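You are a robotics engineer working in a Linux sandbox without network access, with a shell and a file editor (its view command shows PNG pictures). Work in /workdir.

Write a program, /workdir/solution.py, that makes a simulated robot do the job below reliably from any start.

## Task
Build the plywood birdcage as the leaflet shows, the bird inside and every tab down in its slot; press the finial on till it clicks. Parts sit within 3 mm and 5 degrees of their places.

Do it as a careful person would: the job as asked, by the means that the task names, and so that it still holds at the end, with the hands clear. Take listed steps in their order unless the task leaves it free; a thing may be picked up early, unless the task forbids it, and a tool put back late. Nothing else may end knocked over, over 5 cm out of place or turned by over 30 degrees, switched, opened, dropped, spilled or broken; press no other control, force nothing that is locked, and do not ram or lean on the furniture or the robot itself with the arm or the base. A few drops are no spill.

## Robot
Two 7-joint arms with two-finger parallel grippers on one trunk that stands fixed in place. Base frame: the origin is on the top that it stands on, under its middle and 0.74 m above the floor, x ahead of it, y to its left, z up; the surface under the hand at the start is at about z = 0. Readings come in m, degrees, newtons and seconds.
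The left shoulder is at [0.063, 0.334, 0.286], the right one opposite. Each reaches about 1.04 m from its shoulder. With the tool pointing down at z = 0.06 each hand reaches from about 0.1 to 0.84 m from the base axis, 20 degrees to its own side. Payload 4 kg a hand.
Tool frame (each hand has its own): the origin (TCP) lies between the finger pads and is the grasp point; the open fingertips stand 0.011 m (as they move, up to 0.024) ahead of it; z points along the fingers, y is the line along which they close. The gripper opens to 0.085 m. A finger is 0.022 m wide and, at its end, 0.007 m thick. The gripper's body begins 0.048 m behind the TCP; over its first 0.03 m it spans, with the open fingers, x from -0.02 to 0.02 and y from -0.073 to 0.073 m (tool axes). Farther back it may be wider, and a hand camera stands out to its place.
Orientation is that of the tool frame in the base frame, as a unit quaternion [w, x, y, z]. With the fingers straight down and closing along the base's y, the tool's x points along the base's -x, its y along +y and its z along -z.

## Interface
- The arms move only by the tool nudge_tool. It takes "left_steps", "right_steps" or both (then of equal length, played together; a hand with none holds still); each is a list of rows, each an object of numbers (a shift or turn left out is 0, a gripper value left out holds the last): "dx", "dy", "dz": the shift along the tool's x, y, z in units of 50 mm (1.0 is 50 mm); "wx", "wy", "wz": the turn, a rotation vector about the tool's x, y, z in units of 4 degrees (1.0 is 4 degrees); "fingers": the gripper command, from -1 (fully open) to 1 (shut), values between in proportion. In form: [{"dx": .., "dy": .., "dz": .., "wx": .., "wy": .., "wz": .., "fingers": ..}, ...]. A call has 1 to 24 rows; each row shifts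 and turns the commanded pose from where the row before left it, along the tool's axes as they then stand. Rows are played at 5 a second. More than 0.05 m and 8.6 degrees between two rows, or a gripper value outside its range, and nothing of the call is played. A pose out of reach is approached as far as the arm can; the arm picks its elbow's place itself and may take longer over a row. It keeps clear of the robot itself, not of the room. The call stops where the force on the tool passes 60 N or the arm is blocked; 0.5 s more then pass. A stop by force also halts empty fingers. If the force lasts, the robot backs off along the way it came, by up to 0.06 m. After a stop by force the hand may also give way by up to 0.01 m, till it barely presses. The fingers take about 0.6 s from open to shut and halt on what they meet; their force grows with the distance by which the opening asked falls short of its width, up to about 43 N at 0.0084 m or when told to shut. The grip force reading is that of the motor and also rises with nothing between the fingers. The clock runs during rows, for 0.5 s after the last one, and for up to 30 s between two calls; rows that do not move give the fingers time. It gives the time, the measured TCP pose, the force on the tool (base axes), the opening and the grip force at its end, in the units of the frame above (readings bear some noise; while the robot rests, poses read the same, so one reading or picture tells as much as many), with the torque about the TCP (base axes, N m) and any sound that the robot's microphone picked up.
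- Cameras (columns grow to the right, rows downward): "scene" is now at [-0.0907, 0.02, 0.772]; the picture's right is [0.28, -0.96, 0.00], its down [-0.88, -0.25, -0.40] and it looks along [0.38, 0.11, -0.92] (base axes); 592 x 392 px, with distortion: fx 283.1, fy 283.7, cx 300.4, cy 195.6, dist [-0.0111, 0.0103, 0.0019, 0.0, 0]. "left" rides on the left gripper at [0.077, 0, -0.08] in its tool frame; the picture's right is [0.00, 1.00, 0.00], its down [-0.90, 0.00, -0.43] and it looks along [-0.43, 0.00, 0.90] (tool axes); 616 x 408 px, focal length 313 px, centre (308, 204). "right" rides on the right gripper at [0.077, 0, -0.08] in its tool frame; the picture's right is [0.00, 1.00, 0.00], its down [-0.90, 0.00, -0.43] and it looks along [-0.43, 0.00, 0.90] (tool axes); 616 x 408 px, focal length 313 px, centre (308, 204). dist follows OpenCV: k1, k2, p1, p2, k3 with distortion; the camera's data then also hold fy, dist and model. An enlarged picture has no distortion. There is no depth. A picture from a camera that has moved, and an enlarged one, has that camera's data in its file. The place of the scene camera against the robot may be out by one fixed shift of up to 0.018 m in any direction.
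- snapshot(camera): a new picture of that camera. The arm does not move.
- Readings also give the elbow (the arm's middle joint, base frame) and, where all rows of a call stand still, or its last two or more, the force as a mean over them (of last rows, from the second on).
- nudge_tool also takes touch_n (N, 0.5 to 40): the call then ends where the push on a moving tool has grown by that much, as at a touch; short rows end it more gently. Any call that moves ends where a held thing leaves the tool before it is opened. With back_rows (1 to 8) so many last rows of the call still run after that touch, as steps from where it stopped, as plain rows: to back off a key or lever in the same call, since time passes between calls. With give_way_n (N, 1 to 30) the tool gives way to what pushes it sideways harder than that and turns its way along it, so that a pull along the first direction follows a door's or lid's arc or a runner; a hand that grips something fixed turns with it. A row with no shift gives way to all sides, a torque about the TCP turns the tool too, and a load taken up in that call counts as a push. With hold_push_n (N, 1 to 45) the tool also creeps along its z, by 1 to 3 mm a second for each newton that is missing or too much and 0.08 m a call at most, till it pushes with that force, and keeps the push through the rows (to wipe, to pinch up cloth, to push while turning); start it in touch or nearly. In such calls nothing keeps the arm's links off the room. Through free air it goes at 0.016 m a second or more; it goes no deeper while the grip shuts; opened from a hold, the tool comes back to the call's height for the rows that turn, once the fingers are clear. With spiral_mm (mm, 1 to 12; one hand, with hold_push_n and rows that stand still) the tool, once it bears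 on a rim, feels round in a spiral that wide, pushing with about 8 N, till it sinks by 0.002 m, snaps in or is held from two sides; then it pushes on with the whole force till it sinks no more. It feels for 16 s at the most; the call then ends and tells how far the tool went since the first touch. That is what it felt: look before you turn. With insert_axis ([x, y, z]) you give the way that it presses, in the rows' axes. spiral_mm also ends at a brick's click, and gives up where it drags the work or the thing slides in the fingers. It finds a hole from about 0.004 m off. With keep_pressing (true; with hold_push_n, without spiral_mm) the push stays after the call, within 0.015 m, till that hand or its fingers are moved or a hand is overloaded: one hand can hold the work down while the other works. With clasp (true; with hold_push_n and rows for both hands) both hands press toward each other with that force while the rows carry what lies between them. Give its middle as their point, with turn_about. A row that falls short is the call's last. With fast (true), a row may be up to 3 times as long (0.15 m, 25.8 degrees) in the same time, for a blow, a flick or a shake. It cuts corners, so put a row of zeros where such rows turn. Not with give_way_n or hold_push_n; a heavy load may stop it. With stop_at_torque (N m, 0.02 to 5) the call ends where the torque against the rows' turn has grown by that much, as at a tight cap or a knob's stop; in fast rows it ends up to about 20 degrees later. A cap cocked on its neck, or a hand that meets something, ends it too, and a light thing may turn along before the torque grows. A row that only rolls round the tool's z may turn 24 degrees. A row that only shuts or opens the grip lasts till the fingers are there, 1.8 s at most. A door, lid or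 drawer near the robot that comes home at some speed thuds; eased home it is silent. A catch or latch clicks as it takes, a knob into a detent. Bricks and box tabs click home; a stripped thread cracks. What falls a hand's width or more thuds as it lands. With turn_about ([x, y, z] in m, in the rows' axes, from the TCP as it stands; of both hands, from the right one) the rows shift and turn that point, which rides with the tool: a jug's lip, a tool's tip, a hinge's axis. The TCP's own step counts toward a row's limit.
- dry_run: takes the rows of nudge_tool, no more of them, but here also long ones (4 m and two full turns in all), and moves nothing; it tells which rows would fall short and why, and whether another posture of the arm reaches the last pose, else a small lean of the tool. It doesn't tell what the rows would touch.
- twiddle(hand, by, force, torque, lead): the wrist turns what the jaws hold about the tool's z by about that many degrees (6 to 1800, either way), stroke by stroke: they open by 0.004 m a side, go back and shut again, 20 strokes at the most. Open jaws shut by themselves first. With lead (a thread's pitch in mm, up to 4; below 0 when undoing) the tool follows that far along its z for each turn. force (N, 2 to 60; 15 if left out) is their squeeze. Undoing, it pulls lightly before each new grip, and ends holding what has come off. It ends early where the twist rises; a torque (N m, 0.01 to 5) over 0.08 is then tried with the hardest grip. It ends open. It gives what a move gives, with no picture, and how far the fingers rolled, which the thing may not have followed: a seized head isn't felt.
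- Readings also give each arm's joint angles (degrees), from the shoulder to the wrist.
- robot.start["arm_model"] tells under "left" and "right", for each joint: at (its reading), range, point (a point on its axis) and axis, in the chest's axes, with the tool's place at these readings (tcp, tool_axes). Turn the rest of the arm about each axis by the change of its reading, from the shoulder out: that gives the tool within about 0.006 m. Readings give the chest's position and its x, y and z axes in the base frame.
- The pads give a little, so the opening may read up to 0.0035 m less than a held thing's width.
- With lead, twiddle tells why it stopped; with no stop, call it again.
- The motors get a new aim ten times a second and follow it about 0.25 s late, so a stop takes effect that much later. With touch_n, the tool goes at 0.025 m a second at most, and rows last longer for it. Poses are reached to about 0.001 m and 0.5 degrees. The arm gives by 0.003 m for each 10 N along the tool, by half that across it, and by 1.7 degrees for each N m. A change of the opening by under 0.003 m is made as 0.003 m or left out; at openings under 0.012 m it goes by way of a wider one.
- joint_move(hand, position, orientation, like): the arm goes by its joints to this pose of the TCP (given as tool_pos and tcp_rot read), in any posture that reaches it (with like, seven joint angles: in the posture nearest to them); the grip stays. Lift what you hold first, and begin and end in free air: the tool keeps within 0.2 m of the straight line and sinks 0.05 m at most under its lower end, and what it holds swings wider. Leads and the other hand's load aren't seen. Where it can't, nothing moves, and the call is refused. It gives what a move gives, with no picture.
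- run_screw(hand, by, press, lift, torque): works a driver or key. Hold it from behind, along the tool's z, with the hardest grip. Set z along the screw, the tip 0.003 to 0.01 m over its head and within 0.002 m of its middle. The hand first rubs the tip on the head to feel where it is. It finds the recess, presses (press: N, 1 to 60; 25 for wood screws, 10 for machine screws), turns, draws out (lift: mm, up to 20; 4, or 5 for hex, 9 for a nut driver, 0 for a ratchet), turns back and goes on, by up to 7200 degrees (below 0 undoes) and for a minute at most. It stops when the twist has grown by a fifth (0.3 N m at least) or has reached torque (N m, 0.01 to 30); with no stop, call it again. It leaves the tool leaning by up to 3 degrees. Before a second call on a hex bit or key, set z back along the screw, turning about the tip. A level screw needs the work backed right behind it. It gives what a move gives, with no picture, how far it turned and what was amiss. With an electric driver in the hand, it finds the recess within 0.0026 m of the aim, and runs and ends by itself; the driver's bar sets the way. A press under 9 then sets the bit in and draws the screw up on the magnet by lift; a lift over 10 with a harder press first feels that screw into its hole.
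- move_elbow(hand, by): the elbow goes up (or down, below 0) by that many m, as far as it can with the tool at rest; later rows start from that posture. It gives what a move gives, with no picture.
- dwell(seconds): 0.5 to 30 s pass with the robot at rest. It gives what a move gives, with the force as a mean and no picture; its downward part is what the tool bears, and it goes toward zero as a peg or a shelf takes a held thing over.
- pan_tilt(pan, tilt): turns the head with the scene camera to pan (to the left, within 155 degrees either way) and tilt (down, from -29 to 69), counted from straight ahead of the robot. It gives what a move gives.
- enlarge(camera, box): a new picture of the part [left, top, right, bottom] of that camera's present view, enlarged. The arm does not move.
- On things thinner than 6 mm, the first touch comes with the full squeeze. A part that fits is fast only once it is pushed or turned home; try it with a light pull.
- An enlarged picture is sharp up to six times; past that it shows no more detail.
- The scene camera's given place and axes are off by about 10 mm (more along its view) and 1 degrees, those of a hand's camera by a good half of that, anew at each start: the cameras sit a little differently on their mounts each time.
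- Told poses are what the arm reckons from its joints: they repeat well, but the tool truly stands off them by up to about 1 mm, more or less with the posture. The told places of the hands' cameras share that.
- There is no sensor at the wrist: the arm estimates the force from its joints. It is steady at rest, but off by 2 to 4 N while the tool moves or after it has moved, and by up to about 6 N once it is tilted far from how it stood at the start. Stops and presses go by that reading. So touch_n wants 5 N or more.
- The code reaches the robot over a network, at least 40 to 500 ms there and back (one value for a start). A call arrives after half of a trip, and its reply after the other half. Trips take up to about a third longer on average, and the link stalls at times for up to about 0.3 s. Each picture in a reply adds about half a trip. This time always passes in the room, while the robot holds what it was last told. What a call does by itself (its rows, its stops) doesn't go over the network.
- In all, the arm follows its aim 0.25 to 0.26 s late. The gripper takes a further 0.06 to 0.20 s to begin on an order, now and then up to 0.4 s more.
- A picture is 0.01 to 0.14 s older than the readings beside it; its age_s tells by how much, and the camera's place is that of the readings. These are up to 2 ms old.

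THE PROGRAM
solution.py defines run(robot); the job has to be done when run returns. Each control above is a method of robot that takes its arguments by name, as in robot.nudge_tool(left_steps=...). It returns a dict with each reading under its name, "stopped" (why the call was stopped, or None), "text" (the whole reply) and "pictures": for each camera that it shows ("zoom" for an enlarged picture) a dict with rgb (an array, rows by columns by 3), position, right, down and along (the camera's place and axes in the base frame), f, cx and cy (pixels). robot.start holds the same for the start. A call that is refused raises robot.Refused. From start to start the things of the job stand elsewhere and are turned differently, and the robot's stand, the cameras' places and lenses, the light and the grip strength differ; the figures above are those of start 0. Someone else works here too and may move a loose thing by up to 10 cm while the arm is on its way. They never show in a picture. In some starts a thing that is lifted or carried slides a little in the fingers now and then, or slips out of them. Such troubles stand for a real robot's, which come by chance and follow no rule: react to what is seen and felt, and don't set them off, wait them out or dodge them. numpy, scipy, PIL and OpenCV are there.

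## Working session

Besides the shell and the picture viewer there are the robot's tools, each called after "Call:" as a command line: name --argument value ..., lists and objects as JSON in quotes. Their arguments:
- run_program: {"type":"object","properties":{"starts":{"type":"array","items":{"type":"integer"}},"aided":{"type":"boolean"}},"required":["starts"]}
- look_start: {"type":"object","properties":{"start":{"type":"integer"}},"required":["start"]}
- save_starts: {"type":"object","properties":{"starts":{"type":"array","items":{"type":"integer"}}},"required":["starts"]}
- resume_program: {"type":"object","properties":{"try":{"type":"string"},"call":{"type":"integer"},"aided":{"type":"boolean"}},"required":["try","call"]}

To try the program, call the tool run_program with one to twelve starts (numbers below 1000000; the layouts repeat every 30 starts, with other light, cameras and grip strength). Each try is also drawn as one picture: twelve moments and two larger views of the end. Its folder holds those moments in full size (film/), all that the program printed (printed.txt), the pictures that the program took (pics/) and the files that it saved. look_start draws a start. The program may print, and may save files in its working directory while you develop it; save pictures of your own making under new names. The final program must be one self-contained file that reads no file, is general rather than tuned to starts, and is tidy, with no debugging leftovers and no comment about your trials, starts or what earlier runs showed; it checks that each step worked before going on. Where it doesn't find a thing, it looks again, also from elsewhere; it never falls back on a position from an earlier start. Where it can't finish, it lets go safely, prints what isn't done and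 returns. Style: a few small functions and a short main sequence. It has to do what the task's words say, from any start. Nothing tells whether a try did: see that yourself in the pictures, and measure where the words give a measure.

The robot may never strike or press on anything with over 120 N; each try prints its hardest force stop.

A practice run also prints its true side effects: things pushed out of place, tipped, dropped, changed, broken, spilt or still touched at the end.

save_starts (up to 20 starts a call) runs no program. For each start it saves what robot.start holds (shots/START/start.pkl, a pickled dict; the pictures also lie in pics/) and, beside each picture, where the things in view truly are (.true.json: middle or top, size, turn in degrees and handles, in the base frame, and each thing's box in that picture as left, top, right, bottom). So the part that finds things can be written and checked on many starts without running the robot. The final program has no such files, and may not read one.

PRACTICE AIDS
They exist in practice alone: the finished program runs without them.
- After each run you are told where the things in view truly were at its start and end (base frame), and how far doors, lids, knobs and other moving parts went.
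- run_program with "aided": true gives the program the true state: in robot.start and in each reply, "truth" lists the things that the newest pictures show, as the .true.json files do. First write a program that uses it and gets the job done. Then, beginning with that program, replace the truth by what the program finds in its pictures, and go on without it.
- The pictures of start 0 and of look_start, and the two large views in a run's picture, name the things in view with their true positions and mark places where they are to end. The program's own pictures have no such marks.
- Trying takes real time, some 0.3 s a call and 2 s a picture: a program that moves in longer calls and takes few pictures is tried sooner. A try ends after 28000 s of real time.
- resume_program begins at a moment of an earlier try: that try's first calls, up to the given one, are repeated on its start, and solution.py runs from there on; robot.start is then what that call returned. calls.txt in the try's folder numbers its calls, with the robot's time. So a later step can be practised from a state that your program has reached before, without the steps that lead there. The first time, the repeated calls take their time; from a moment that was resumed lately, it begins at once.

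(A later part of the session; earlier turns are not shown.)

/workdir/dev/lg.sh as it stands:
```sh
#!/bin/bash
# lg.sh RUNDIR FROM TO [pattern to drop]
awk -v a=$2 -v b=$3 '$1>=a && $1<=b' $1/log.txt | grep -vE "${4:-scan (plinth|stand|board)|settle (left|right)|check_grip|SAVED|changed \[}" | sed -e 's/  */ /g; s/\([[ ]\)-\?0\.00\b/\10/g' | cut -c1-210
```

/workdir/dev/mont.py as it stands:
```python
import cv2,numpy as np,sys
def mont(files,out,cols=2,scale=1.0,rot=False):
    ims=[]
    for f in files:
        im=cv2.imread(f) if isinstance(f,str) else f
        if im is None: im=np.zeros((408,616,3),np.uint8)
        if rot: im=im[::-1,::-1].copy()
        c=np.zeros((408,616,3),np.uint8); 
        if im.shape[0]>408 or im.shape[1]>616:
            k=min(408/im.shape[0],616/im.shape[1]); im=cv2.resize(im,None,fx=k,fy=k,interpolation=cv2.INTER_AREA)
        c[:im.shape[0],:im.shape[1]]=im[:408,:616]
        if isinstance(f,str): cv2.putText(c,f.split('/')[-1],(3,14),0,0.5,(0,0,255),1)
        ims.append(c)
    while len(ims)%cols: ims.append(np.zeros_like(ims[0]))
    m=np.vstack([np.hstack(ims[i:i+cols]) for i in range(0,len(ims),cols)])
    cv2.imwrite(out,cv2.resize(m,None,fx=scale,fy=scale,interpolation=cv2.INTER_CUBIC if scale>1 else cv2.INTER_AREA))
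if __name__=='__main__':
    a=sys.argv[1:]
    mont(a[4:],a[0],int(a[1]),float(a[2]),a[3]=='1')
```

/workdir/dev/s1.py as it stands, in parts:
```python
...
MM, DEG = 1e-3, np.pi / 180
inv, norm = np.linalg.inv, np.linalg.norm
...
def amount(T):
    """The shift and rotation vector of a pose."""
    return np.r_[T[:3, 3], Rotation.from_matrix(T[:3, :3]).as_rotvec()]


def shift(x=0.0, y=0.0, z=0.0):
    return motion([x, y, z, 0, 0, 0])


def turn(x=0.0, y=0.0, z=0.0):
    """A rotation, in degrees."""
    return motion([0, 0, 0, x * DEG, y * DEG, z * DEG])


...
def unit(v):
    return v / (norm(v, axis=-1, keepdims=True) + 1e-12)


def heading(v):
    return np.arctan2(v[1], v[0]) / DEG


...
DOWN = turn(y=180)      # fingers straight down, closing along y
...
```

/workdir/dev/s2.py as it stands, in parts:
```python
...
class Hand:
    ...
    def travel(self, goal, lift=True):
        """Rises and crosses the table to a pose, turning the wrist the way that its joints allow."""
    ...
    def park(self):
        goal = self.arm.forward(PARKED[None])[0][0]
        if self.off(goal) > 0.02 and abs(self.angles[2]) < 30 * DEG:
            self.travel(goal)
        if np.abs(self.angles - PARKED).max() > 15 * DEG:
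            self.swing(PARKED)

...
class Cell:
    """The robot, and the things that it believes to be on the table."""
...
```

Call:
run_program --starts '[0,3,9,14]' --aided true

```text
start 0: the program crashed; ended at 518 s after 301 calls; force stops 0; side effects: cage finial is still touched; picture: runs/025_start0/film.png
truly, at the start (base frame, m): cage plinth middle [0.333, 0.126, 0.009], turned -162.0 degrees; cage door middle [0.18, 0.29, 0.06], turned -63.0 degrees; cage side middle [0.234, 0.316, 0.06], turned -63.0 degrees; cage side middle [0.287, 0.343, 0.06], turned -63.0 degrees; cage side middle [0.341, 0.37, 0.06], turned -63.0 degrees; yellow bird middle [0.377, -0.066, 0.04], turned -74.0 degrees; roof frame middle [0.298, -0.116, 0.025], turned -74.0 degrees; slotted arch middle [0.437, -0.076, 0.035], turned -74.0 degrees; spiked arch middle [0.495, -0.059, 0.04], turned -74.0 degrees; yellow finial middle [0.223, 0.053, 0.008], turned 25.0 degrees; parts board middle [0.377, -0.093, 0.011], turned -74.0 degrees; slotted stand middle [0.261, 0.33, 0.009], turned -63.0 degrees; birdcage leaflet middle [0.647, 0.117, 0.133], turned -90.0 degrees; dark arm middle [0.388, -0.268, 0.008], turned 0.0 degrees; button tin middle [0.383, 0.7, 0.008], turned -110.0 degrees; tape dispenser middle [0.678, 0.63, 0.036], turned -76.0 degrees
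truly, at the end (base frame, m): cage plinth middle [0.334, 0.125, 0.009], turned -162.0 degrees; cage door middle [0.294, 0.112, 0.06], turned -72.0 degrees; cage side middle [0.347, 0.085, 0.06], turned -162.0 degrees; cage side middle [0.321, 0.165, 0.06], turned -162.0 degrees; cage side middle [0.374, 0.138, 0.06], turned 108.0 degrees; yellow bird middle [0.333, 0.126, 0.044], turned -72.0 degrees; roof frame middle [0.334, 0.125, 0.111], turned -71.0 degrees; slotted arch middle [0.334, 0.125, 0.135], turned -71.0 degrees; spiked arch middle [0.334, 0.125, 0.14], turned 19.0 degrees; yellow finial middle [0.223, 0.051, 0.393], turned 38.0 degrees; ribbon reel middle [0.268, 0.7, 0.008], turned -75.0 degrees; button tin middle [0.383, 0.7, 0.008], turned -110.0 degrees; slotted stand middle [0.26, 0.329, 0.009], turned -64.0 degrees
truly, parts that move: pink mailer right inner wall turns from 90 (shut) to 0 (open) degrees: 0 at the start, 0 to 0 on the way, 0 at the end; pink mailer right wall top turns from 90 (shut) to 0 (open) degrees: -0 at the start, -0 to -0 on the way, -0 at the end
finial: joint_move was refused (it found no way there; nothing moved)
finial: joint_move was refused (it found no way there; nothing moved)
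finial: joint_move was refused (it found no way there; nothing moved)
Traceback (most recent call last):
  File "solution.py", line 1178, in run
    do(cell, job)
    ~~^^^^^^^^^^^
  File "solution.py", line 1055, in do
    raise Trouble(f"the {part.name} could not be put in")
<run_path>.Trouble: the finial could not be put in

start 3: the program crashed; ended at 199 s after 97 calls; force stops 0; side effects: none; picture: runs/025_start3/film.png
truly, at the start (base frame, m): cage plinth middle [0.268, 0.013, 0.009], turned 155.0 degrees; cage door middle [0.159, 0.269, 0.06], turned -109.0 degrees; cage side middle [0.215, 0.25, 0.06], turned -109.0 degrees; cage side middle [0.272, 0.231, 0.06], turned -109.0 degrees; cage side middle [0.329, 0.211, 0.06], turned -109.0 degrees; yellow bird middle [0.237, -0.172, 0.04], turned -86.0 degrees; roof frame middle [0.149, -0.204, 0.025], turned -86.0 degrees; slotted arch middle [0.294, -0.194, 0.035], turned -86.0 degrees; spiked arch middle [0.354, -0.19, 0.04], turned -86.0 degrees; yellow finial middle [0.461, -0.059, 0.008], turned -44.0 degrees; birdcage leaflet middle [0.595, -0.029, 0.133], turned -90.0 degrees; parts board middle [0.231, -0.198, 0.011], turned -86.0 degrees; dark arm middle [0.338, -0.368, 0.008], turned 0.0 degrees; slotted stand middle [0.244, 0.24, 0.009], turned -109.0 degrees; masking tape middle [0.623, -0.328, 0.013], turned -90.0 degrees; pale arm middle [0.338, -0.433, 0.008], turned 0.0 degrees
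truly, at the end (base frame, m): cage plinth middle [0.268, 0.013, 0.009], turned 155.0 degrees; cage door middle [0.159, 0.269, 0.06], turned -109.0 degrees; cage side middle [0.215, 0.25, 0.06], turned -109.0 degrees; cage side middle [0.272, 0.231, 0.06], turned -109.0 degrees; cage side middle [0.329, 0.211, 0.06], turned -109.0 degrees; yellow bird middle [0.268, 0.014, 0.044], turned -115.0 degrees; roof frame middle [0.149, -0.204, 0.025], turned -86.0 degrees; slotted arch middle [0.294, -0.194, 0.035], turned -86.0 degrees; spiked arch middle [0.354, -0.19, 0.04], turned -86.0 degrees; yellow finial middle [0.461, -0.059, 0.008], turned -44.0 degrees; slotted stand middle [0.244, 0.24, 0.009], turned -109.0 degrees; ribbon reel middle [0.218, 0.6, 0.008], turned -75.0 degrees; button tin middle [0.333, 0.6, 0.008], turned -110.0 degrees; pink mailer right lid wing middle [0.399, 0.804, 0.002], turned to 0.0 degrees (shut 90.0, open 0.0)
truly, parts that move: pink mailer right outer wall turns from 90 (shut) to 0 (open) degrees: -0 at the start, -0 to -0 on the way, -0 at the end; pink mailer right front ear turns from 90 (shut) to 0 (open) degrees: -0 at the start, -0 to -0 on the way, -0 at the end; pink mailer right lid wing turns from 90 (shut) to 0 (open) degrees: 0 at the start, 0 to 0 on the way, 0 at the end
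door: the right hand fell short
door: the right hand fell short
door: the right hand fell short
Traceback (most recent call last):
  File "solution.py", line 1178, in run
    do(cell, job)
    ~~^^^^^^^^^^^
  File "solution.py", line 1055, in do
    raise Trouble(f"the {part.name} could not be put in")
<run_path>.Trouble: the door could not be put in

start 9: the program crashed; ended at 533 s after 292 calls; force stops 0; side effects: cage arch top is still touched; picture: runs/025_start9/film.png
truly, at the start (base frame, m): cage plinth middle [0.237, 0.022, 0.009], turned 40.0 degrees; cage door middle [0.196, 0.278, 0.06], turned -115.0 degrees; cage side middle [0.251, 0.253, 0.06], turned -115.0 degrees; cage side middle [0.305, 0.227, 0.06], turned -115.0 degrees; cage side middle [0.359, 0.202, 0.06], turned -115.0 degrees; yellow bird middle [0.254, -0.156, 0.04], turned -84.0 degrees; roof frame middle [0.167, -0.192, 0.025], turned -84.0 degrees; slotted arch middle [0.311, -0.175, 0.035], turned -84.0 degrees; spiked arch middle [0.371, -0.169, 0.04], turned -84.0 degrees; yellow finial middle [0.443, -0.287, 0.008], turned -158.0 degrees; birdcage leaflet middle [0.541, -0.02, 0.133], turned -95.0 degrees; parts board middle [0.249, -0.182, 0.011], turned -84.0 degrees; slotted stand middle [0.278, 0.24, 0.009], turned -115.0 degrees; dark arm middle [0.338, -0.368, 0.008], turned 0.0 degrees; masking tape middle [0.623, -0.328, 0.013], turned -90.0 degrees; tape dispenser middle [0.628, 0.53, 0.036], turned -76.0 degrees
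truly, at the end (base frame, m): cage plinth middle [0.237, 0.021, 0.009], turned 40.0 degrees; cage door middle [0.205, -0.006, 0.06], turned -50.0 degrees; cage side middle [0.264, -0.01, 0.06], turned -140.0 degrees; cage side middle [0.21, 0.053, 0.06], turned -140.0 degrees; cage side middle [0.269, 0.049, 0.06], turned 130.0 degrees; yellow bird middle [0.237, 0.022, 0.044], turned -50.0 degrees; roof frame middle [0.237, 0.022, 0.111], turned -50.0 degrees; slotted arch middle [0.24, 0.025, 0.135], turned -50.0 degrees; spiked arch middle [0.24, 0.033, 0.223], turned 40.0 degrees; yellow finial middle [0.443, -0.287, 0.008], turned -158.0 degrees; slotted stand middle [0.279, 0.239, 0.009], turned -115.0 degrees; birdcage leaflet middle [0.541, -0.02, 0.133], turned -95.0 degrees; parts board middle [0.249, -0.183, 0.011], turned -84.0 degrees; cross foot middle [0.318, -0.498, 0.01], turned 0.0 degrees; winder foot middle [0.318, -0.673, 0.01], turned -90.0 degrees; pale arm middle [0.338, -0.433, 0.008], turned 0.0 degrees
truly, parts that move: pink mailer right outer wall turns from 90 (shut) to 0 (open) degrees: -0 at the start, -0 to -0 on the way, -0 at the end; pink mailer right front ear turns from 90 (shut) to 0 (open) degrees: -0 at the start, -0 to -0 on the way, -0 at the end
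side: the right hand was stopped (stopped in row 6 (right hand): the held thing left the tool; the commanded pose is now the measured one)
spiked arch: the spiked arch met nothing beside its seat
spiked arch: the spiked arch met nothing beside its seat
spiked arch: the spiked arch met nothing beside its seat
Traceback (most recent call last):
  File "solution.py", line 1178, in run
    do(cell, job)
    ~~^^^^^^^^^^^
  File "solution.py", line 1055, in do
    raise Trouble(f"the {part.name} could not be put in")
<run_path>.Trouble: the spiked arch could not be put in

start 14: the program crashed; ended at 477 s after 267 calls; force stops 0; side effects: cage finial is still touched; picture: runs/025_start14/film.png
truly, at the start (base frame, m): cage plinth middle [0.325, 0.03, 0.009], turned -37.0 degrees; cage door middle [0.223, 0.202, 0.06], turned -90.0 degrees; cage side middle [0.283, 0.201, 0.06], turned -90.0 degrees; cage side middle [0.343, 0.201, 0.06], turned -90.0 degrees; cage side middle [0.403, 0.201, 0.06], turned -90.0 degrees; yellow bird middle [0.332, -0.137, 0.04], turned -85.0 degrees; roof frame middle [0.245, -0.171, 0.025], turned -85.0 degrees; slotted arch middle [0.389, -0.158, 0.035], turned -85.0 degrees; spiked arch middle [0.449, -0.152, 0.04], turned -85.0 degrees; yellow finial middle [0.389, -0.283, 0.008], turned 21.0 degrees; birdcage leaflet middle [0.596, 0.036, 0.133], turned -90.0 degrees; parts board middle [0.327, -0.163, 0.011], turned -85.0 degrees; slotted stand middle [0.313, 0.201, 0.009], turned -90.0 degrees; dark arm middle [0.338, -0.368, 0.008], turned 0.0 degrees; masking tape middle [0.623, -0.328, 0.013], turned -90.0 degrees; tape dispenser middle [0.628, 0.53, 0.036], turned -76.0 degrees
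truly, at the end (base frame, m): cage plinth middle [0.325, 0.031, 0.009], turned -37.0 degrees; cage door middle [0.292, 0.057, 0.06], turned -127.0 degrees; cage side middle [0.3, -0.003, 0.06], turned -37.0 degrees; cage side middle [0.351, 0.065, 0.06], turned 143.0 degrees; cage side middle [0.359, 0.006, 0.06], turned -127.0 degrees; yellow bird middle [0.326, 0.032, 0.044], turned -127.0 degrees; roof frame middle [0.326, 0.031, 0.111], turned -127.0 degrees; slotted arch middle [0.326, 0.031, 0.135], turned -127.0 degrees; spiked arch middle [0.326, 0.031, 0.14], turned -37.0 degrees; yellow finial middle [0.389, -0.283, 0.392], turned 23.0 degrees; ribbon reel middle [0.218, 0.6, 0.008], turned -75.0 degrees; button tin middle [0.333, 0.6, 0.008], turned -110.0 degrees; pink mailer right inner wall middle [0.244, 0.726, 0.002], turned to 0.0 degrees (shut 90.0, open 0.0); dark arm middle [0.338, -0.368, 0.008], turned 0.0 degrees; pink mailer right front ear middle [0.167, 0.793, 0.002], turned to -0.0 degrees (shut 90.0, open 0.0); parts board middle [0.327, -0.163, 0.011], turned -85.0 degrees
truly, parts that move: pink mailer right outer wall turns from 90 (shut) to 0 (open) degrees: -0 at the start, -0 to -0 on the way, -0 at the end; pink mailer right front ear turns from 90 (shut) to 0 (open) degrees: -0 at the start, -0 to -0 on the way, -0 at the end; pink mailer right inner wall turns from 90 (shut) to 0 (open) degrees: 0 at the start, 0 to 0 on the way, 0 at the end
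finial: joint_move was refused (it found no way there; nothing moved)
finial: joint_move was refused (it found no way there; nothing moved)
finial: joint_move was refused (it found no way there; nothing moved)
Traceback (most recent call last):
  File "solution.py", line 1178, in run
    do(cell, job)
    ~~^^^^^^^^^^^
  File "solution.py", line 1055, in do
    raise Trouble(f"the {part.name} could not be put in")
<run_path>.Trouble: the finial could not be put in
```

```bash
cd /workdir; for r in runs/025*; do echo $r; cat $r/printed.txt | tail -8; grep SAVED $r/log.txt | awk '{printf "%s ", $1}'; echo; done
```

```text
runs/025_start0
  File "solution.py", line 1178, in run
    do(cell, job)
    ~~^^^^^^^^^^^
  File "solution.py", line 1055, in do
    raise Trouble(f"the {part.name} could not be put in")
<run_path>.Trouble: the finial could not be put in
44 70 98 123 168 195 226 251 278 
runs/025_start14
  File "solution.py", line 1178, in run
    do(cell, job)
    ~~^^^^^^^^^^^
  File "solution.py", line 1055, in do
    raise Trouble(f"the {part.name} could not be put in")
<run_path>.Trouble: the finial could not be put in
40 66 90 114 137 162 187 212 241 
runs/025_start3
  File "solution.py", line 1178, in run
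    do(cell, job)
    ~~^^^^^^^^^^^
  File "solution.py", line 1055, in do
    raise Trouble(f"the {part.name} could not be put in")
<run_path>.Trouble: the door could not be put in
42 74 
runs/025_start9
  File "solution.py", line 1178, in run
    do(cell, job)
    ~~^^^^^^^^^^^
  File "solution.py", line 1055, in do
    raise Trouble(f"the {part.name} could not be put in")
<run_path>.Trouble: the spiked arch could not be put in
40 65 90 116 153 180 204 228 
```

```bash
cd /workdir; dev/lg.sh runs/025_start3 42 90; echo; dev/lg.sh runs/025_start9 204 250
```

```text
 42 100 fit plinth 0.96 [0.42 -1.07 2.34 0.14 -0.63 -0.23] -> [267.01 10.97 2.34 0.14 -0.63 -114.37]
 42 100 fit plinth 0.96 [0 0 0 0 -0.01 0] -> [267.00 10.97 2.34 0.14 -0.64 -114.38]
 42 100 = [75.49 -1.40 -77.61 -20.51 -19.98 89.01][268.26 13.02 0 0 0 -114.84]TRUE plinth-est [-0.26 -0.02 0] yaw 155.0 tilt 0 calls 18
 42 100 plan bird
 42 100 = left grip [0 0 58.00 180.00 0 0] seat [0 0 18.00 0 0 0] calls 0
 42 100 pick left bird
 46 116 best board [0.72 0.72] [232.52 -198.79 0.34 -0.02 0 -86.00]
 49 121 fit board 0.74 [0.50 -0.32 1.28 -0.02 0 -0.06] -> [233.24 -199.24 1.28 -0.02 0 -86.05]
 49 121 scan bird 0.84 [0 0 0 0 0 0]
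 49 121 fit bird 0.90 [0 0 0.09 -0.03 0.23 0.02] -> [239.00 -173.78 15.37 -0.06 0.23 -86.03]
 53 129 = gap 0.0059 inhand [-0.60 0 -0.16 0 0.10 0] J [45.0, 51.0, -48.0, 82.0, 40.0, 65.0, -14.0] TRUE bird-est [-1.28 1.23 -0.87] yaw -86.0 tilt 0 calls 11
 53 129 insert left bird
 55 132 best plinth [0.99 0.99] [269.22 12.80 0.19 0 0 -114.74]
 57 143 lowered 7 [6.84 5.72 10.07 -0.16 -0.14 -0.01] TRUE bird-est [-0.12 0.74 -0.76] yaw -115.0 tilt 0
 60 146 fit plinth 0.96 [0.16 -0.12 0.49 0 -0.01 -0.09] -> [269.04 12.71 0.49 0 -0.01 -114.83]
 60 146 scan bird 0.95 [-0.71 0 0 0 0.33 0]
 60 146 fit bird 0.60 [-0.27 0.34 0.01 0.01 0.13 0.06] -> [269.13 12.94 38.80 -0.05 0.27 -114.69]
 60 146 = TRUE bird-est [-0.58 0.13 -1.30] yaw -115.0 tilt 0 calls 0
 69 156 = [0.62 0.12 0.29 0.09 -0.36 0.14] calls 8
 70 158 lowered 7 [0.16 -0.31 0.19 0.09 -0.36 0.14] TRUE bird-est [-1.20 0.10 -0.18] yaw -115.0 tilt 1
 70 158 = [0.16 -0.31 0.19 0.09 -0.36 0.14] J [20.0, 43.0, -54.0, 116.0, 49.0, 46.0, 11.0] TRUE bird-est [-1.20 0.10 -0.18] yaw -115.0 tilt 1 calls 17
 70 158 let_go left bird
 74 162 fit plinth 0.81 [0.02 -0.29 0.09 0 0.01 0.10] -> [267.44 12.32 0.09 0 0.01 -114.73]
 74 162 scan bird 0.85 [0 0 0 0 0 0]
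 74 162 fit bird 0.94 [0.05 0.13 0.36 0.02 0.31 -0.53] -> [267.53 12.21 18.46 0.02 0.32 -115.26]
 74 162 = [0.05 0.13 0.36 0.02 0.31 -0.53]TRUE bird-est [0.05 0.87 0.04] yaw -115.0 tilt 0 calls 4
 74 162 plan door
 74 162 = right grip [0 0 87.00 180.00 0 180.00] seat [0 -42.00 18.00 0 0 0] calls 0
 74 162 pick right door
 81 180 TROUBLE the right hand fell short
 83 182 plan door
 83 182 = right grip [0 0 87.00 180.00 -12.00 180.00] seat [0 -42.00 18.00 0 0 0] calls 0
 83 182 pick right door
 88 188 TROUBLE the right hand fell short
 90 190 plan door
 90 190 = right grip [0 0 87.00 180.00 0 180.00] seat [0 -42.00 18.00 0 0 0] calls 0
 90 190 pick right door

204 389 fit plinth 0.65 [-0.53 0.25 -0.52 0 0.02 0.11] -> [237.39 21.61 -0.52 0 0.02 -49.84]
204 389 scan roof frame 0.47 [0 0 0 0 0 0]
204 389 fit roof frame 0.90 [0.84 -0.10 1.20 0.11 -0.08 -0.14] -> [237.88 20.88 108.67 0.11 -0.06 -49.98]
204 389 = [0.84 -0.10 1.20 0.11 -0.08 -0.14]TRUE roof frame-est [-0.88 0.12 -0.67] yaw -50.0 tilt 0 calls 4
204 389 plan slotted arch
204 389 = left grip [0 0 52.00 180.00 0 0] seat [0 0 6.00 0 0 0] calls 0
204 389 pick left slotted arch
207 396 best board [0.83 0.83] [248.65 -182.80 0.51 -0.02 0.01 -83.56]
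209 399 fit board 0.81 [-0.11 -0.32 0.90 0 0.01 -0.12] -> [249.42 -183.60 0.90 0 0.01 -83.68]
209 399 scan slotted arch 0.60 [0 0 0 0 0 0]
209 399 fit slotted arch 0.87 [-0.09 0.06 0.02 0.05 -0.26 -0.03] -> [311.59 -176.63 14.92 0.04 -0.25 -83.71]
214 407 = gap 0.004 inhand [-0.14 0 0.18 0 -0.15 0] J [41.0, 53.0, -45.0, 76.0, 38.0, 66.0, -6.0] TRUE slotted arch-est [0.20 0.55 -0.77] yaw -83.0 tilt 0 calls 10
214 407 insert left slotted arch
216 410 best plinth [0.86 0.86] [237.11 21.27 -0.41 -0.01 -0.01 -49.88]
218 418 lowered 7 [7.12 6.76 12.11 0.35 -0.18 -0.15] TRUE slotted arch-est [-1.09 0.55 -7.37] yaw -50.0 tilt 0
221 420 fit plinth 0.85 [0 0.20 -0.71 0 0 -0.07] -> [237.26 21.40 -0.71 0 0 -49.94]
221 420 scan slotted arch 0.75 [0.85 0 0 0 0.27 0]
221 420 fit slotted arch 0.58 [-0.36 0.19 0 0.12 0.17 -0.09] -> [238.43 19.97 131.39 0.21 0.39 -49.78]
221 420 = TRUE slotted arch-est [-1.46 1.19 -0.83] yaw -50.0 tilt 0 calls 0
223 422 = [0.11 -0.19 0 -0.26 0.18 -0.06] calls 1
224 424 lowered 7 [0.29 0.18 0.30 -0.26 0.18 -0.17] TRUE slotted arch-est [-1.10 1.40 -1.24] yaw -50.0 tilt 0
224 424 = [0.29 0.18 0.30 -0.26 0.18 -0.17] J [25.0, 23.0, -46.0, 114.0, 21.0, 51.0, -31.0] TRUE slotted arch-est [-1.10 1.40 -1.24] yaw -50.0 tilt 0 calls 10
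224 424 let_go left slotted arch
228 428 fit plinth 0.79 [-0.53 0.70 -0.58 0 0 -0.12] -> [237.46 22.26 -0.58 0 0 -50.06]
228 428 scan slotted arch 0.65 [0 0 0.50 0 0 0]
228 428 fit slotted arch 0.84 [-0.15 0.14 -0.36 0.05 0.29 -0.12] -> [237.92 21.75 114.76 0.16 0.21 -50.32]
228 428 = [-0.15 0.14 0.14 0.05 0.29 -0.12]TRUE slotted arch-est [-0.92 0.35 -1.21] yaw -50.0 tilt 0 calls 4
228 428 plan spiked arch
228 428 = left grip [18.00 0 46.00 180.00 0 180.00] seat [0 0 6.00 0 0 90.00] calls 0
228 428 pick left spiked arch
231 435 best board [0.89 0.89] [249.25 -182.47 -0.14 0.03 0 -83.60]
233 439 fit board 0.75 [0.12 -0.21 0.23 0.01 0 -0.28] -> [249.05 -182.62 0.23 0.01 0 -83.88]
233 439 scan spiked arch 0.69 [0 0 0 0 0 0]
233 439 fit spiked arch 0.88 [-0.20 0.06 -0.08 0.15 -0.22 -0.07] -> [370.89 -169.36 14.18 0.16 -0.22 -83.95]
237 445 = gap 0.004 inhand [0.16 0 0.25 0 0.12 0] J [55.0, 50.0, -8.0, 67.0, 7.0, 62.0, -159.0] TRUE spiked arch-est [-0.53 0.36 -17.53] yaw -84.0 tilt 0 calls 9
237 445 insert left spiked arch
240 454 best plinth [0.82 0.82] [236.98 21.70 -0.74 0.02 -0.01 -50.20]
242 461 lowered 7 [5.10 6.04 33.74 -0.02 0.28 -0.03] TRUE spiked arch-est [-4.40 -3.96 -15.20] yaw 39.0 tilt 19
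245 463 fit plinth 0.90 [-0.48 -0.22 -0.81 0 0 0.19] -> [236.51 21.93 -0.81 0 0 -50.01]
245 463 scan spiked arch 0.12 [-1.32 0 -0.38 0 -1.25 0]
245 463 fit spiked arch 0.69 [-0.17 0.69 0.11 0.62 0.30 -0.33] -> [235.79 20.26 145.89 1.02 -1.09 39.29]
245 463 = TRUE spiked arch-est [-2.71 -2.59 -4.88] yaw 40.0 tilt 14 calls 0
247 465 = [-0.06 -0.04 0.36 0.26 0.05 -0.05] calls 1
248 467 = [-0.81 -0.19 7.36 0.26 0.05 -0.05] calls 1
249 469 lowered 7 [-0.73 -0.39 6.56 0.26 0.05 -0.05] TRUE spiked arch-est [1.33 0.62 -6.94] yaw 40.0 tilt 1
250 470 lowered 12 [-0.65 -0.74 6.29 0.04 0.13 -0.05] TRUE spiked arch-est [1.09 0.75 -6.67] yaw 40.0 tilt 1
```

```bash
cd /workdir; dev/lg.sh runs/025_start9 250 300; grep -n "left the tool" runs/025_start9/log.txt | cut -c1-250; grep -h "inhand" runs/025*/log.txt | sed -e 's/.*TRUE//' | cut -c1-70 | paste - - - ; cd runs/025_start9; python3 ../../dev/mont.py /tmp/m.png 2 1 0 ov233.jpg ov240.jpg ov245.jpg ov25[0-9].jpg ov26[0-9].jpg
```

```text
250 470 lowered 12 [-0.65 -0.74 6.29 0.04 0.13 -0.05] TRUE spiked arch-est [1.09 0.75 -6.67] yaw 40.0 tilt 1
253 477 lowered 7 [5.54 5.66 19.94 0.14 -0.27 -0.19] TRUE spiked arch-est [-2.42 -2.98 -2.33] yaw 39.0 tilt 18
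256 479 fit plinth 0.87 [0.48 0.12 -0.94 0 0 0.15] -> [236.90 21.63 -0.94 0 0 -49.86]
256 479 scan spiked arch 0.30 [-6.05 0 1.16 0 3.00 0]
256 479 fit spiked arch 0.75 [-0.36 0.25 0.08 0.33 0.20 -0.10] -> [231.10 17.31 146.28 0.65 3.22 39.72]
256 479 = TRUE spiked arch-est [0.58 0.98 -3.24] yaw 40.0 tilt 19 calls 0
258 481 = [0.56 0.15 0.22 -0.30 0.16 0.21] calls 1
259 483 = [-0.29 -0.35 5.76 -0.22 0.02 0.17] calls 1
260 484 lowered 7 [-0.05 0.15 13.82 -0.30 0.16 0.21] TRUE spiked arch-est [2.90 1.85 -5.08] yaw 40.0 tilt 8
261 486 lowered 12 [-0.13 -0.01 13.31 -0.19 0.13 0.17] TRUE spiked arch-est [2.83 2.08 -4.56] yaw 40.0 tilt 8
264 492 lowered 7 [5.69 5.46 19.49 0.22 -0.14 -0.29] TRUE spiked arch-est [0.89 0.36 -0.75] yaw 40.0 tilt 18
267 494 fit plinth 0.92 [0.35 -0.06 -0.80 0 0 -0.01] -> [236.44 22.09 -0.80 0 0 -49.87]
267 494 scan spiked arch 0 [0 0 0 0 0 0]
267 494 fit spiked arch 0.73 [-0.42 -0.18 0.11 -0.04 0.27 0.03] -> [237.63 20.53 146.58 -0.30 0.29 40.21]
267 494 = TRUE spiked arch-est [0.36 0.28 -2.58] yaw 40.0 tilt 19 calls 0
275 501 = [0.34 1.36 -0.57 0.13 0.02 0.23] calls 7
276 502 = [0.31 1.12 10.53 0.13 0.02 0.23] calls 1
277 504 lowered 7 [-0.17 1.14 18.23 0.13 0.02 0.23] TRUE spiked arch-est [2.03 1.90 -3.62] yaw 40.0 tilt 11
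278 505 lowered 12 [-0.65 0.89 15.13 0.13 0.02 0.23] TRUE spiked arch-est [2.23 1.40 -4.52] yaw 40.0 tilt 10
281 512 lowered 7 [5.96 5.39 15.18 0.10 -0.09 -0.24] TRUE spiked arch-est [2.10 1.73 -4.58] yaw 40.0 tilt 8
281 512 TROUBLE the spiked arch met nothing beside its seat
282 513 insert left spiked arch
284 514 best plinth [0.62 0.62] [236.72 22.13 -0.71 -0.01 0 -49.70]
286 522 lowered 7 [5.50 5.34 14.89 0.10 -0.10 0.10] TRUE spiked arch-est [3.15 1.99 -4.38] yaw 40.0 tilt 8
286 522 TROUBLE the spiked arch met nothing beside its seat
287 523 insert left spiked arch
289 524 best plinth [0.65 0.65] [236.54 22.41 -0.98 0.01 0 -49.64]
291 532 lowered 7 [6.30 6.47 15.27 -0.30 0.19 0.03] TRUE spiked arch-est [2.53 2.15 -4.49] yaw 40.0 tilt 8
291 532 TROUBLE the spiked arch met nothing beside its seat
164:125   249    ! nudge_tool stopped in row 6 (right hand): the held thing left the tool; the commanded pose is now the measured one [[-0.1, 0.7, -1.5]] []
165:125   249    TROUBLE the right hand was stopped (stopped in row 6 (right hand): the held thing left the tool; the commanded pose is now the measured one)
 bird-est [0.54 -0.45 -0.18] yaw -74.0 tilt 0 calls 9	 door-est [1.18 -1.31 -1.24] yaw -64.0 tilt 0 calls 12	 side-est [0.16 -0.79 -1.47] yaw -64.0 tilt 0 calls 9
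 side-est [0.60 -0.81 -1.94] yaw -63.0 tilt 1 calls 10	 side-est [0.31 -0.26 -0.39] yaw -64.0 tilt 0 calls 12	 roof frame-est [-0.56 1.43 -0.84] yaw -74.0 tilt 0 calls 10
 slotted arch-est [0.45 -0.60 -1.14] yaw -74.0 tilt 0 calls 11	 spiked arch-est [1.14 -0.98 -1.21] yaw -74.0 tilt 0 calls 11	 finial-est [0.22 0.09 1.94] yaw 37.0 tilt 102 calls 9
 bird-est [-0.29 0.03 -0.35] yaw -85.0 tilt 0 calls 10	 door-est [0.13 -1.04 -0.99] yaw -91.0 tilt 0 calls 10	 side-est [0.50 -1.07 -0.61] yaw -90.0 tilt 0 calls 9
 side-est [-0.30 -1.26 -0.23] yaw -90.0 tilt 0 calls 9	 side-est [-0.45 -0.94 -1.26] yaw -90.0 tilt 0 calls 9	 roof frame-est [-0.17 -0.04 -1.26] yaw -85.0 tilt 0 calls 10
 slotted arch-est [-0.71 -0.20 -0.81] yaw -85.0 tilt 1 calls 10	 spiked arch-est [-0.37 -0.77 -0.46] yaw -85.0 tilt 0 calls 12	 finial-est [0.73 -0.03 0.63] yaw 23.0 tilt 102 calls 12
 bird-est [-1.28 1.23 -0.87] yaw -86.0 tilt 0 calls 11	 bird-est [-0.45 -0.08 -0.48] yaw -83.0 tilt 0 calls 11	 door-est [0.32 -0.08 -1.21] yaw -115.0 tilt 0 calls 11
 side-est [-0.33 0.26 -0.89] yaw -115.0 tilt 0 calls 9	 side-est [-0.22 -0.57 -0.23] yaw -115.0 tilt 1 calls 9	 side-est [0.14 -0.61 -0.75] yaw -115.0 tilt 0 calls 11
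 roof frame-est [-0.58 0.90 -1.31] yaw -84.0 tilt 0 calls 10	 slotted arch-est [0.20 0.55 -0.77] yaw -83.0 tilt 0 calls 10	 spiked arch-est [-0.53 0.36 -17.53] yaw -84.0 tilt 0 calls 9
```

View /tmp/m.png

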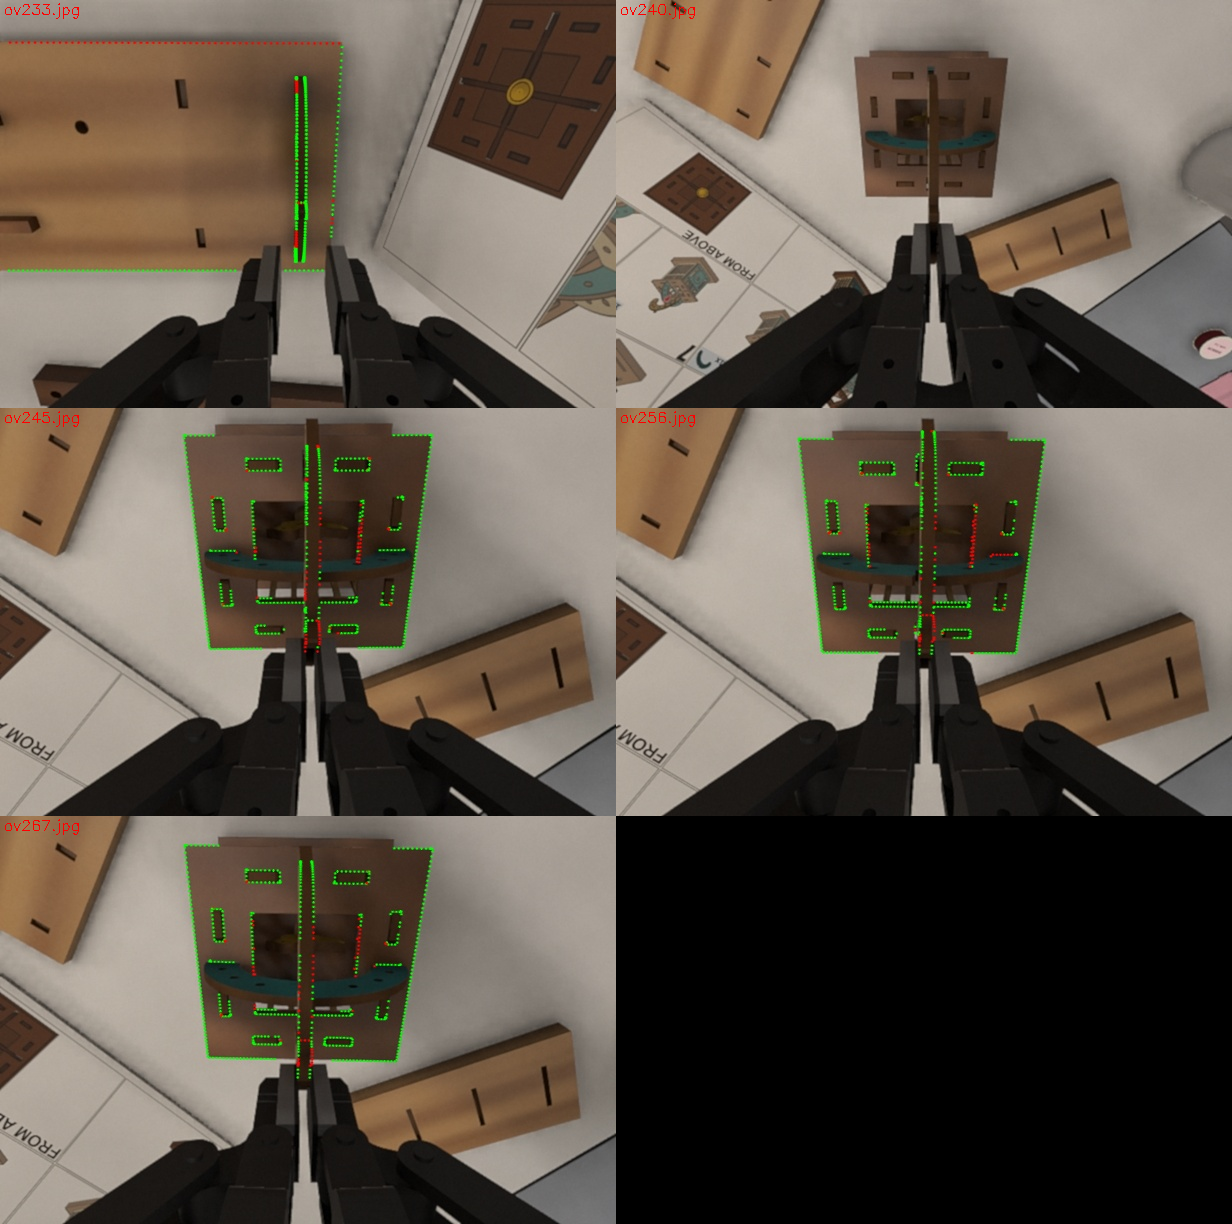

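```bash
cd /workdir; for r in 015 016 017 018 019 020 021 022 023; do echo == $r; grep -hE "inhand|lowered|left the tool" runs/${r}_start2/log.txt | awk '/inhand/{p=2} p>0{print; p--} /left the tool/{print}' | sed -e 's/  */ /g' -e 's/= gap.*TRUE/PICK/' -e 's/lowered.*TRUE/   touch/' | cut -c1-90 | head -12; done; ls runs/025_start3/film; sed -n 74,84p runs/025_start3/calls.txt
```

```text
== 015
 38 84 PICK bird-est [-0.30 -0.95 -3.46] yaw -87.0 tilt 1 calls 11
 66 115 PICK door-est [-0.26 -0.91 -0.86] yaw -97.0 tilt 0 calls 11
== 016
 54 106 PICK bird-est [0.55 -1.08 -1.02] yaw -88.0 tilt 0 calls 11
 82 137 PICK door-est [-0.15 -0.77 -0.20] yaw -98.0 tilt 0 calls 11
108 168 PICK side-est [0.37 -1.15 0.27] yaw -98.0 tilt 1 calls 11
137 204 PICK side-est [0.30 -0.86 -1.32] yaw -98.0 tilt 0 calls 10
== 017
138 205 PICK side-est [-0.04 -0.86 -0.74] yaw -98.0 tilt 1 calls 11
== 018
== 019
136 203 = gap 0.0042 inhand [1.18 0.00 -0.23 0.00 -0.02 -0.00] J [42.0, 60.0, -50.0, 60.0,
== 020
 53 104 PICK bird-est [0.57 -0.53 -1.74] yaw -88.0 tilt 0 calls 10
 75 138 PICK door-est [-178.00 25.17 -21.16] yaw -98.0 tilt 0 calls 11
 96 167 PICK side-est [-0.73 0.04 -0.10] yaw -98.0 tilt 0 calls 9
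== 021
 54 107 PICK bird-est [0.45 -0.45 -5.18] yaw -87.0 tilt 1 calls 11
 75 134 PICK door-est [-0.35 -0.55 -0.73] yaw -98.0 tilt 0 calls 10
 96 161 PICK side-est [0.66 -0.37 -1.09] yaw -98.0 tilt 0 calls 10
127 203 PICK side-est [0.37 0.33 -0.80] yaw -98.0 tilt 0 calls 9
149 238 PICK side-est [-1.06 -0.76 -20.46] yaw -98.0 tilt 0 calls 10
== 022
149 239 ! nudge_tool stopped in row 6 (left hand): the held thing left the tool; the comma
149 239 TROUBLE the left hand was stopped (stopped in row 6 (left hand): the held thing le
== 023
150 239 PICK side-est [-1.01 -0.63 -0.41] yaw -98.0 tilt 0 calls 11
155 256    touch side-est [-0.58 -0.61 -0.01] yaw 100.0 tilt 0
175 285 PICK roof frame-est [-0.93 -0.62 -1.27] yaw -88.0 tilt 0 calls 10
180 304    touch roof frame-est [-0.77 0.75 -0.99] yaw 100.0 tilt 0
203 335 PICK slotted arch-est [-1.28 -0.30 -1.18] yaw -88.0 tilt 0 calls 10
208 350    touch slotted arch-est [-1.24 0.32 -5.88] yaw 100.0 tilt 0
232 379 PICK spiked arch-est [-1.29 -1.01 -0.69] yaw -88.0 tilt 0 calls 10
236 390    touch spiked arch-est [-1.73 0.11 -1.71] yaw -169.0 tilt 2
00_0s.png
01_11s.png
02_33s.png
03_46s.png
04_64s.png
05_81s.png
06_97s.png
07_123s.png
08_140s.png
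09_156s.png
10_187s.png
11_199s.png
74 162.8 s enlarge
75 168.0 s joint_move
76 169.7 s nudge_tool
77 175.5 s nudge_tool
78 176.8 s nudge_tool
79 177.8 s nudge_tool
80 178.9 s nudge_tool
81 179.9 s nudge_tool
82 180.9 s nudge_tool
83 181.9 s nudge_tool
84 183.8 s nudge_tool
```

View /workdir/runs/025_start3/film.png

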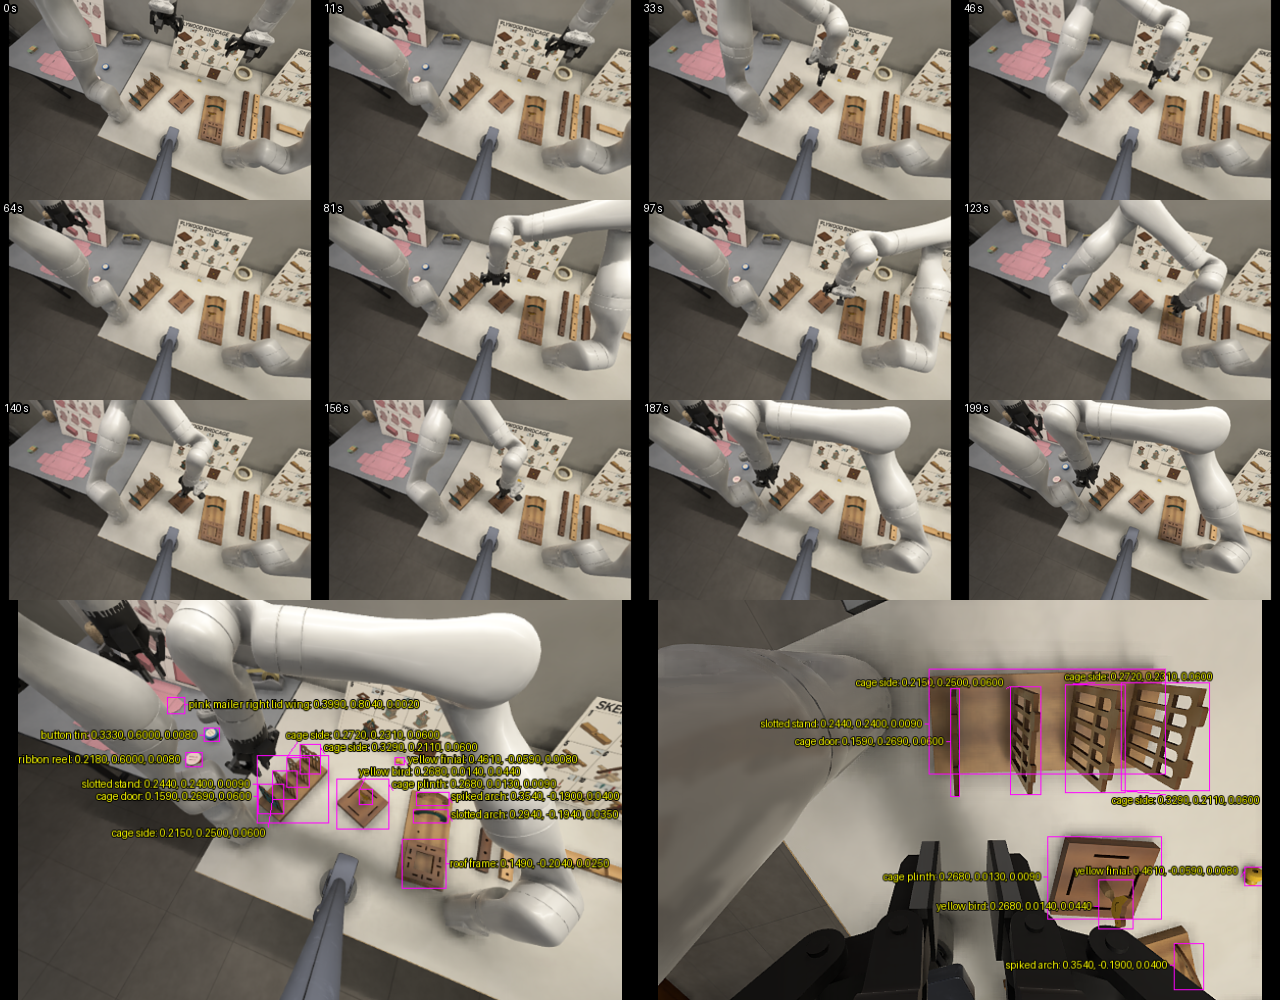

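```bash
cd /workdir; cat > dev/x3.py <<'E'

def rows_to(P):
    R=[]
    for a,b in zip(P,P[1:]):
        v=amount(inv(a)@b); R.append(dict(zip(("dx","dy","dz","wx","wy","wz"),np.r_[v[:3]/.05,v[3:]/(4*DEG)].tolist())))
    return R
def run(robot):
    cell=Cell(robot); L,R=cell.hands
    for h in cell.hands: h.park()
    f=open('dry.txt','w')
    for name,c,u in (('leftcol',np.array([.063,.334]),unit(np.array([.8,-.6]))),('post',np.array([0,0.]),unit(np.array([1.,0])))):
        for yaw in (0,90,180):
            Y=heading(u)+yaw
            def pose(d,z): return shift(*(c+u*d),z)@turn(z=Y)@DOWN
            R.travel(pose(.27,.28))
            for z in (.105,.26):
                P=[R.pose,pose(.27,z)]+[pose(d,z) for d in np.arange(.20,.085,-.005)][:23]
                r=robot.dry_run(right_steps=rows_to(P))
                print(name,yaw,z,np.degrees(R.angles).round(),r['text'],list(r),file=f)
E
cat dev/s1.py dev/s2.py dev/x3.py > solution.py
```

```text
(no output)
```

Call:
run_program --starts '[3]' --aided true

```text
start 3: the program ran to its end; ended at 68 s after 26 calls; force stops 0; side effects: none; picture: runs/026_start3/film.png
truly, at the start (base frame, m): cage plinth middle [0.268, 0.013, 0.009], turned 155.0 degrees; cage door middle [0.159, 0.269, 0.06], turned -109.0 degrees; cage side middle [0.215, 0.25, 0.06], turned -109.0 degrees; cage side middle [0.272, 0.231, 0.06], turned -109.0 degrees; cage side middle [0.329, 0.211, 0.06], turned -109.0 degrees; yellow bird middle [0.237, -0.172, 0.04], turned -86.0 degrees; roof frame middle [0.149, -0.204, 0.025], turned -86.0 degrees; slotted arch middle [0.294, -0.194, 0.035], turned -86.0 degrees; spiked arch middle [0.354, -0.19, 0.04], turned -86.0 degrees; yellow finial middle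 [0.461, -0.059, 0.008], turned -44.0 degrees; birdcage leaflet middle [0.595, -0.029, 0.133], turned -90.0 degrees; parts board middle [0.231, -0.198, 0.011], turned -86.0 degrees; dark arm middle [0.338, -0.368, 0.008], turned 0.0 degrees; slotted stand middle [0.244, 0.24, 0.009], turned -109.0 degrees; masking tape middle [0.623, -0.328, 0.013], turned -90.0 degrees; pale arm middle [0.338, -0.433, 0.008], turned 0.0 degrees
truly, at the end (base frame, m): cage plinth middle [0.268, 0.013, 0.009], turned 155.0 degrees; cage door middle [0.159, 0.269, 0.06], turned -109.0 degrees; cage side middle [0.215, 0.25, 0.06], turned -109.0 degrees; cage side middle [0.272, 0.231, 0.06], turned -109.0 degrees; cage side middle [0.329, 0.211, 0.06], turned -109.0 degrees; yellow bird middle [0.237, -0.172, 0.04], turned -86.0 degrees; roof frame middle [0.149, -0.204, 0.025], turned -86.0 degrees; slotted arch middle [0.294, -0.194, 0.035], turned -86.0 degrees; spiked arch middle [0.354, -0.19, 0.04], turned -86.0 degrees; yellow finial middle [0.461, -0.059, 0.008], turned -44.0 degrees; ribbon reel middle [0.218, 0.6, 0.008], turned -75.0 degrees; parts board middle [0.231, -0.198, 0.011], turned -86.0 degrees; button tin middle [0.333, 0.6, 0.008], turned -110.0 degrees; slotted stand middle [0.244, 0.24, 0.009], turned -109.0 degrees; birdcage leaflet middle [0.595, -0.029, 0.133], turned -90.0 degrees; pink mailer right lid wing middle [0.399, 0.804, 0.002], turned to 0.0 degrees (shut 90.0, open 0.0)
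truly, parts that move: pink mailer right outer wall turns from 90 (shut) to 0 (open) degrees: -0 at the start, -0 to -0 on the way, -0 at the end; pink mailer right front ear turns from 90 (shut) to 0 (open) degrees: -0 at the start, -0 to -0 on the way, -0 at the end; pink mailer right lid wing turns from 90 (shut) to 0 (open) degrees: 0 at the start, 0 to 0 on the way, 0 at the end
```

```bash
cd /workdir; cut -c1-600 runs/026_start3/dry.txt | head -60
```

```text
leftcol 0 0.105 [ 42.  45. -57.  63.  37.  90.  53.] right hand would fall short: row 12, 13, 14, 15, 16, 17, 18, 19, 20, 21, 22, 23, 24 (row 12: the arm would meet the other arm; short by 0.004 m and 0.0 degrees; no clear posture reaches the last pose from here) ['stopped', 'text', 'right hand would fall short', 'truth', 'pictures']
leftcol 0 0.26 [ 42.  45. -57.  63.  37.  90.  53.] right hand would fall short: row 19, 20, 21, 22, 23, 24 (row 19: the arm would meet the other arm; short by 0.007 m and 0.0 degrees; no clear posture reaches the last pose from here; it does with the tool turned by [9.0, 12.0, 0.0] degrees about the base axes) ['stopped', 'text', 'right hand would fall short', 'truth', 'pictures']
leftcol 90 0.105 [ 38.  52. -75.  62.  49.  96. 136.] right hand would fall short: row 17, 18, 19, 20, 21, 22, 23, 24 (row 17: the arm would meet the robot's body; short by 0.006 m and 0.0 degrees; no clear posture reaches the last pose from here) ['stopped', 'text', 'right hand would fall short', 'truth', 'pictures']
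leftcol 90 0.26 [ 38.  52. -75.  62.  49.  96. 136.] right hand would fall short: row 15, 16, 17, 18, 19, 20, 21, 22, 23, 24 (row 15: the arm would meet the other arm; short by 0.007 m and 0.0 degrees; no clear posture reaches the last pose from here) ['stopped', 'text', 'right hand would fall short', 'truth', 'pictures']
leftcol 180 0.105 [  58.   36.  -17.   63.   10.   83. -110.] right hand would fall short: row 21, 22, 23, 24 (row 21: the arm would meet the robot's body; short by 0.006 m and 0.0 degrees; no clear posture reaches the last pose from here; it does with the tool turned by [9.0, 12.0, 0.0] degrees about the base axes) ['stopped', 'text', 'right hand would fall short', 'truth', 'pictures']
leftcol 180 0.26 [  58.   36.  -17.   63.   10.   83. -110.] right hand would fall short: row 24 (row 24: the arm would meet the other arm; short by 0.004 m and 0.0 degrees; no clear posture reaches the last pose from here; it does with the tool turned by [9.0, 12.0, 0.0] degrees about the base axes) ['stopped', 'text', 'right hand would fall short', 'truth', 'pictures']
post 0 0.105 [  8.  33. -80.  95.  34.  80.  88.] every row is in reach ['stopped', 'text', 'every row is in reach', 'truth', 'pictures']
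post 0 0.26 [  8.  33. -80.  95.  34.  80.  88.] every row is in reach ['stopped', 'text', 'every row is in reach', 'truth', 'pictures']
post 90 0.105 [  44.   14.  -16.   96.    4.   71. -152.] every row is in reach ['stopped', 'text', 'every row is in reach', 'truth', 'pictures']
post 90 0.26 [  44.   14.  -16.   96.    4.   71. -152.] every row is in reach ['stopped', 'text', 'every row is in reach', 'truth', 'pictures']
post 180 0.105 [ 32.  16. -33.  96.   9.  71. -67.] every row is in reach ['stopped', 'text', 'every row is in reach', 'truth', 'pictures']
post 180 0.26 [ 32.  16. -33.  96.   9.  71. -67.] every row is in reach ['stopped', 'text', 'every row is in reach', 'truth', 'pictures']
```

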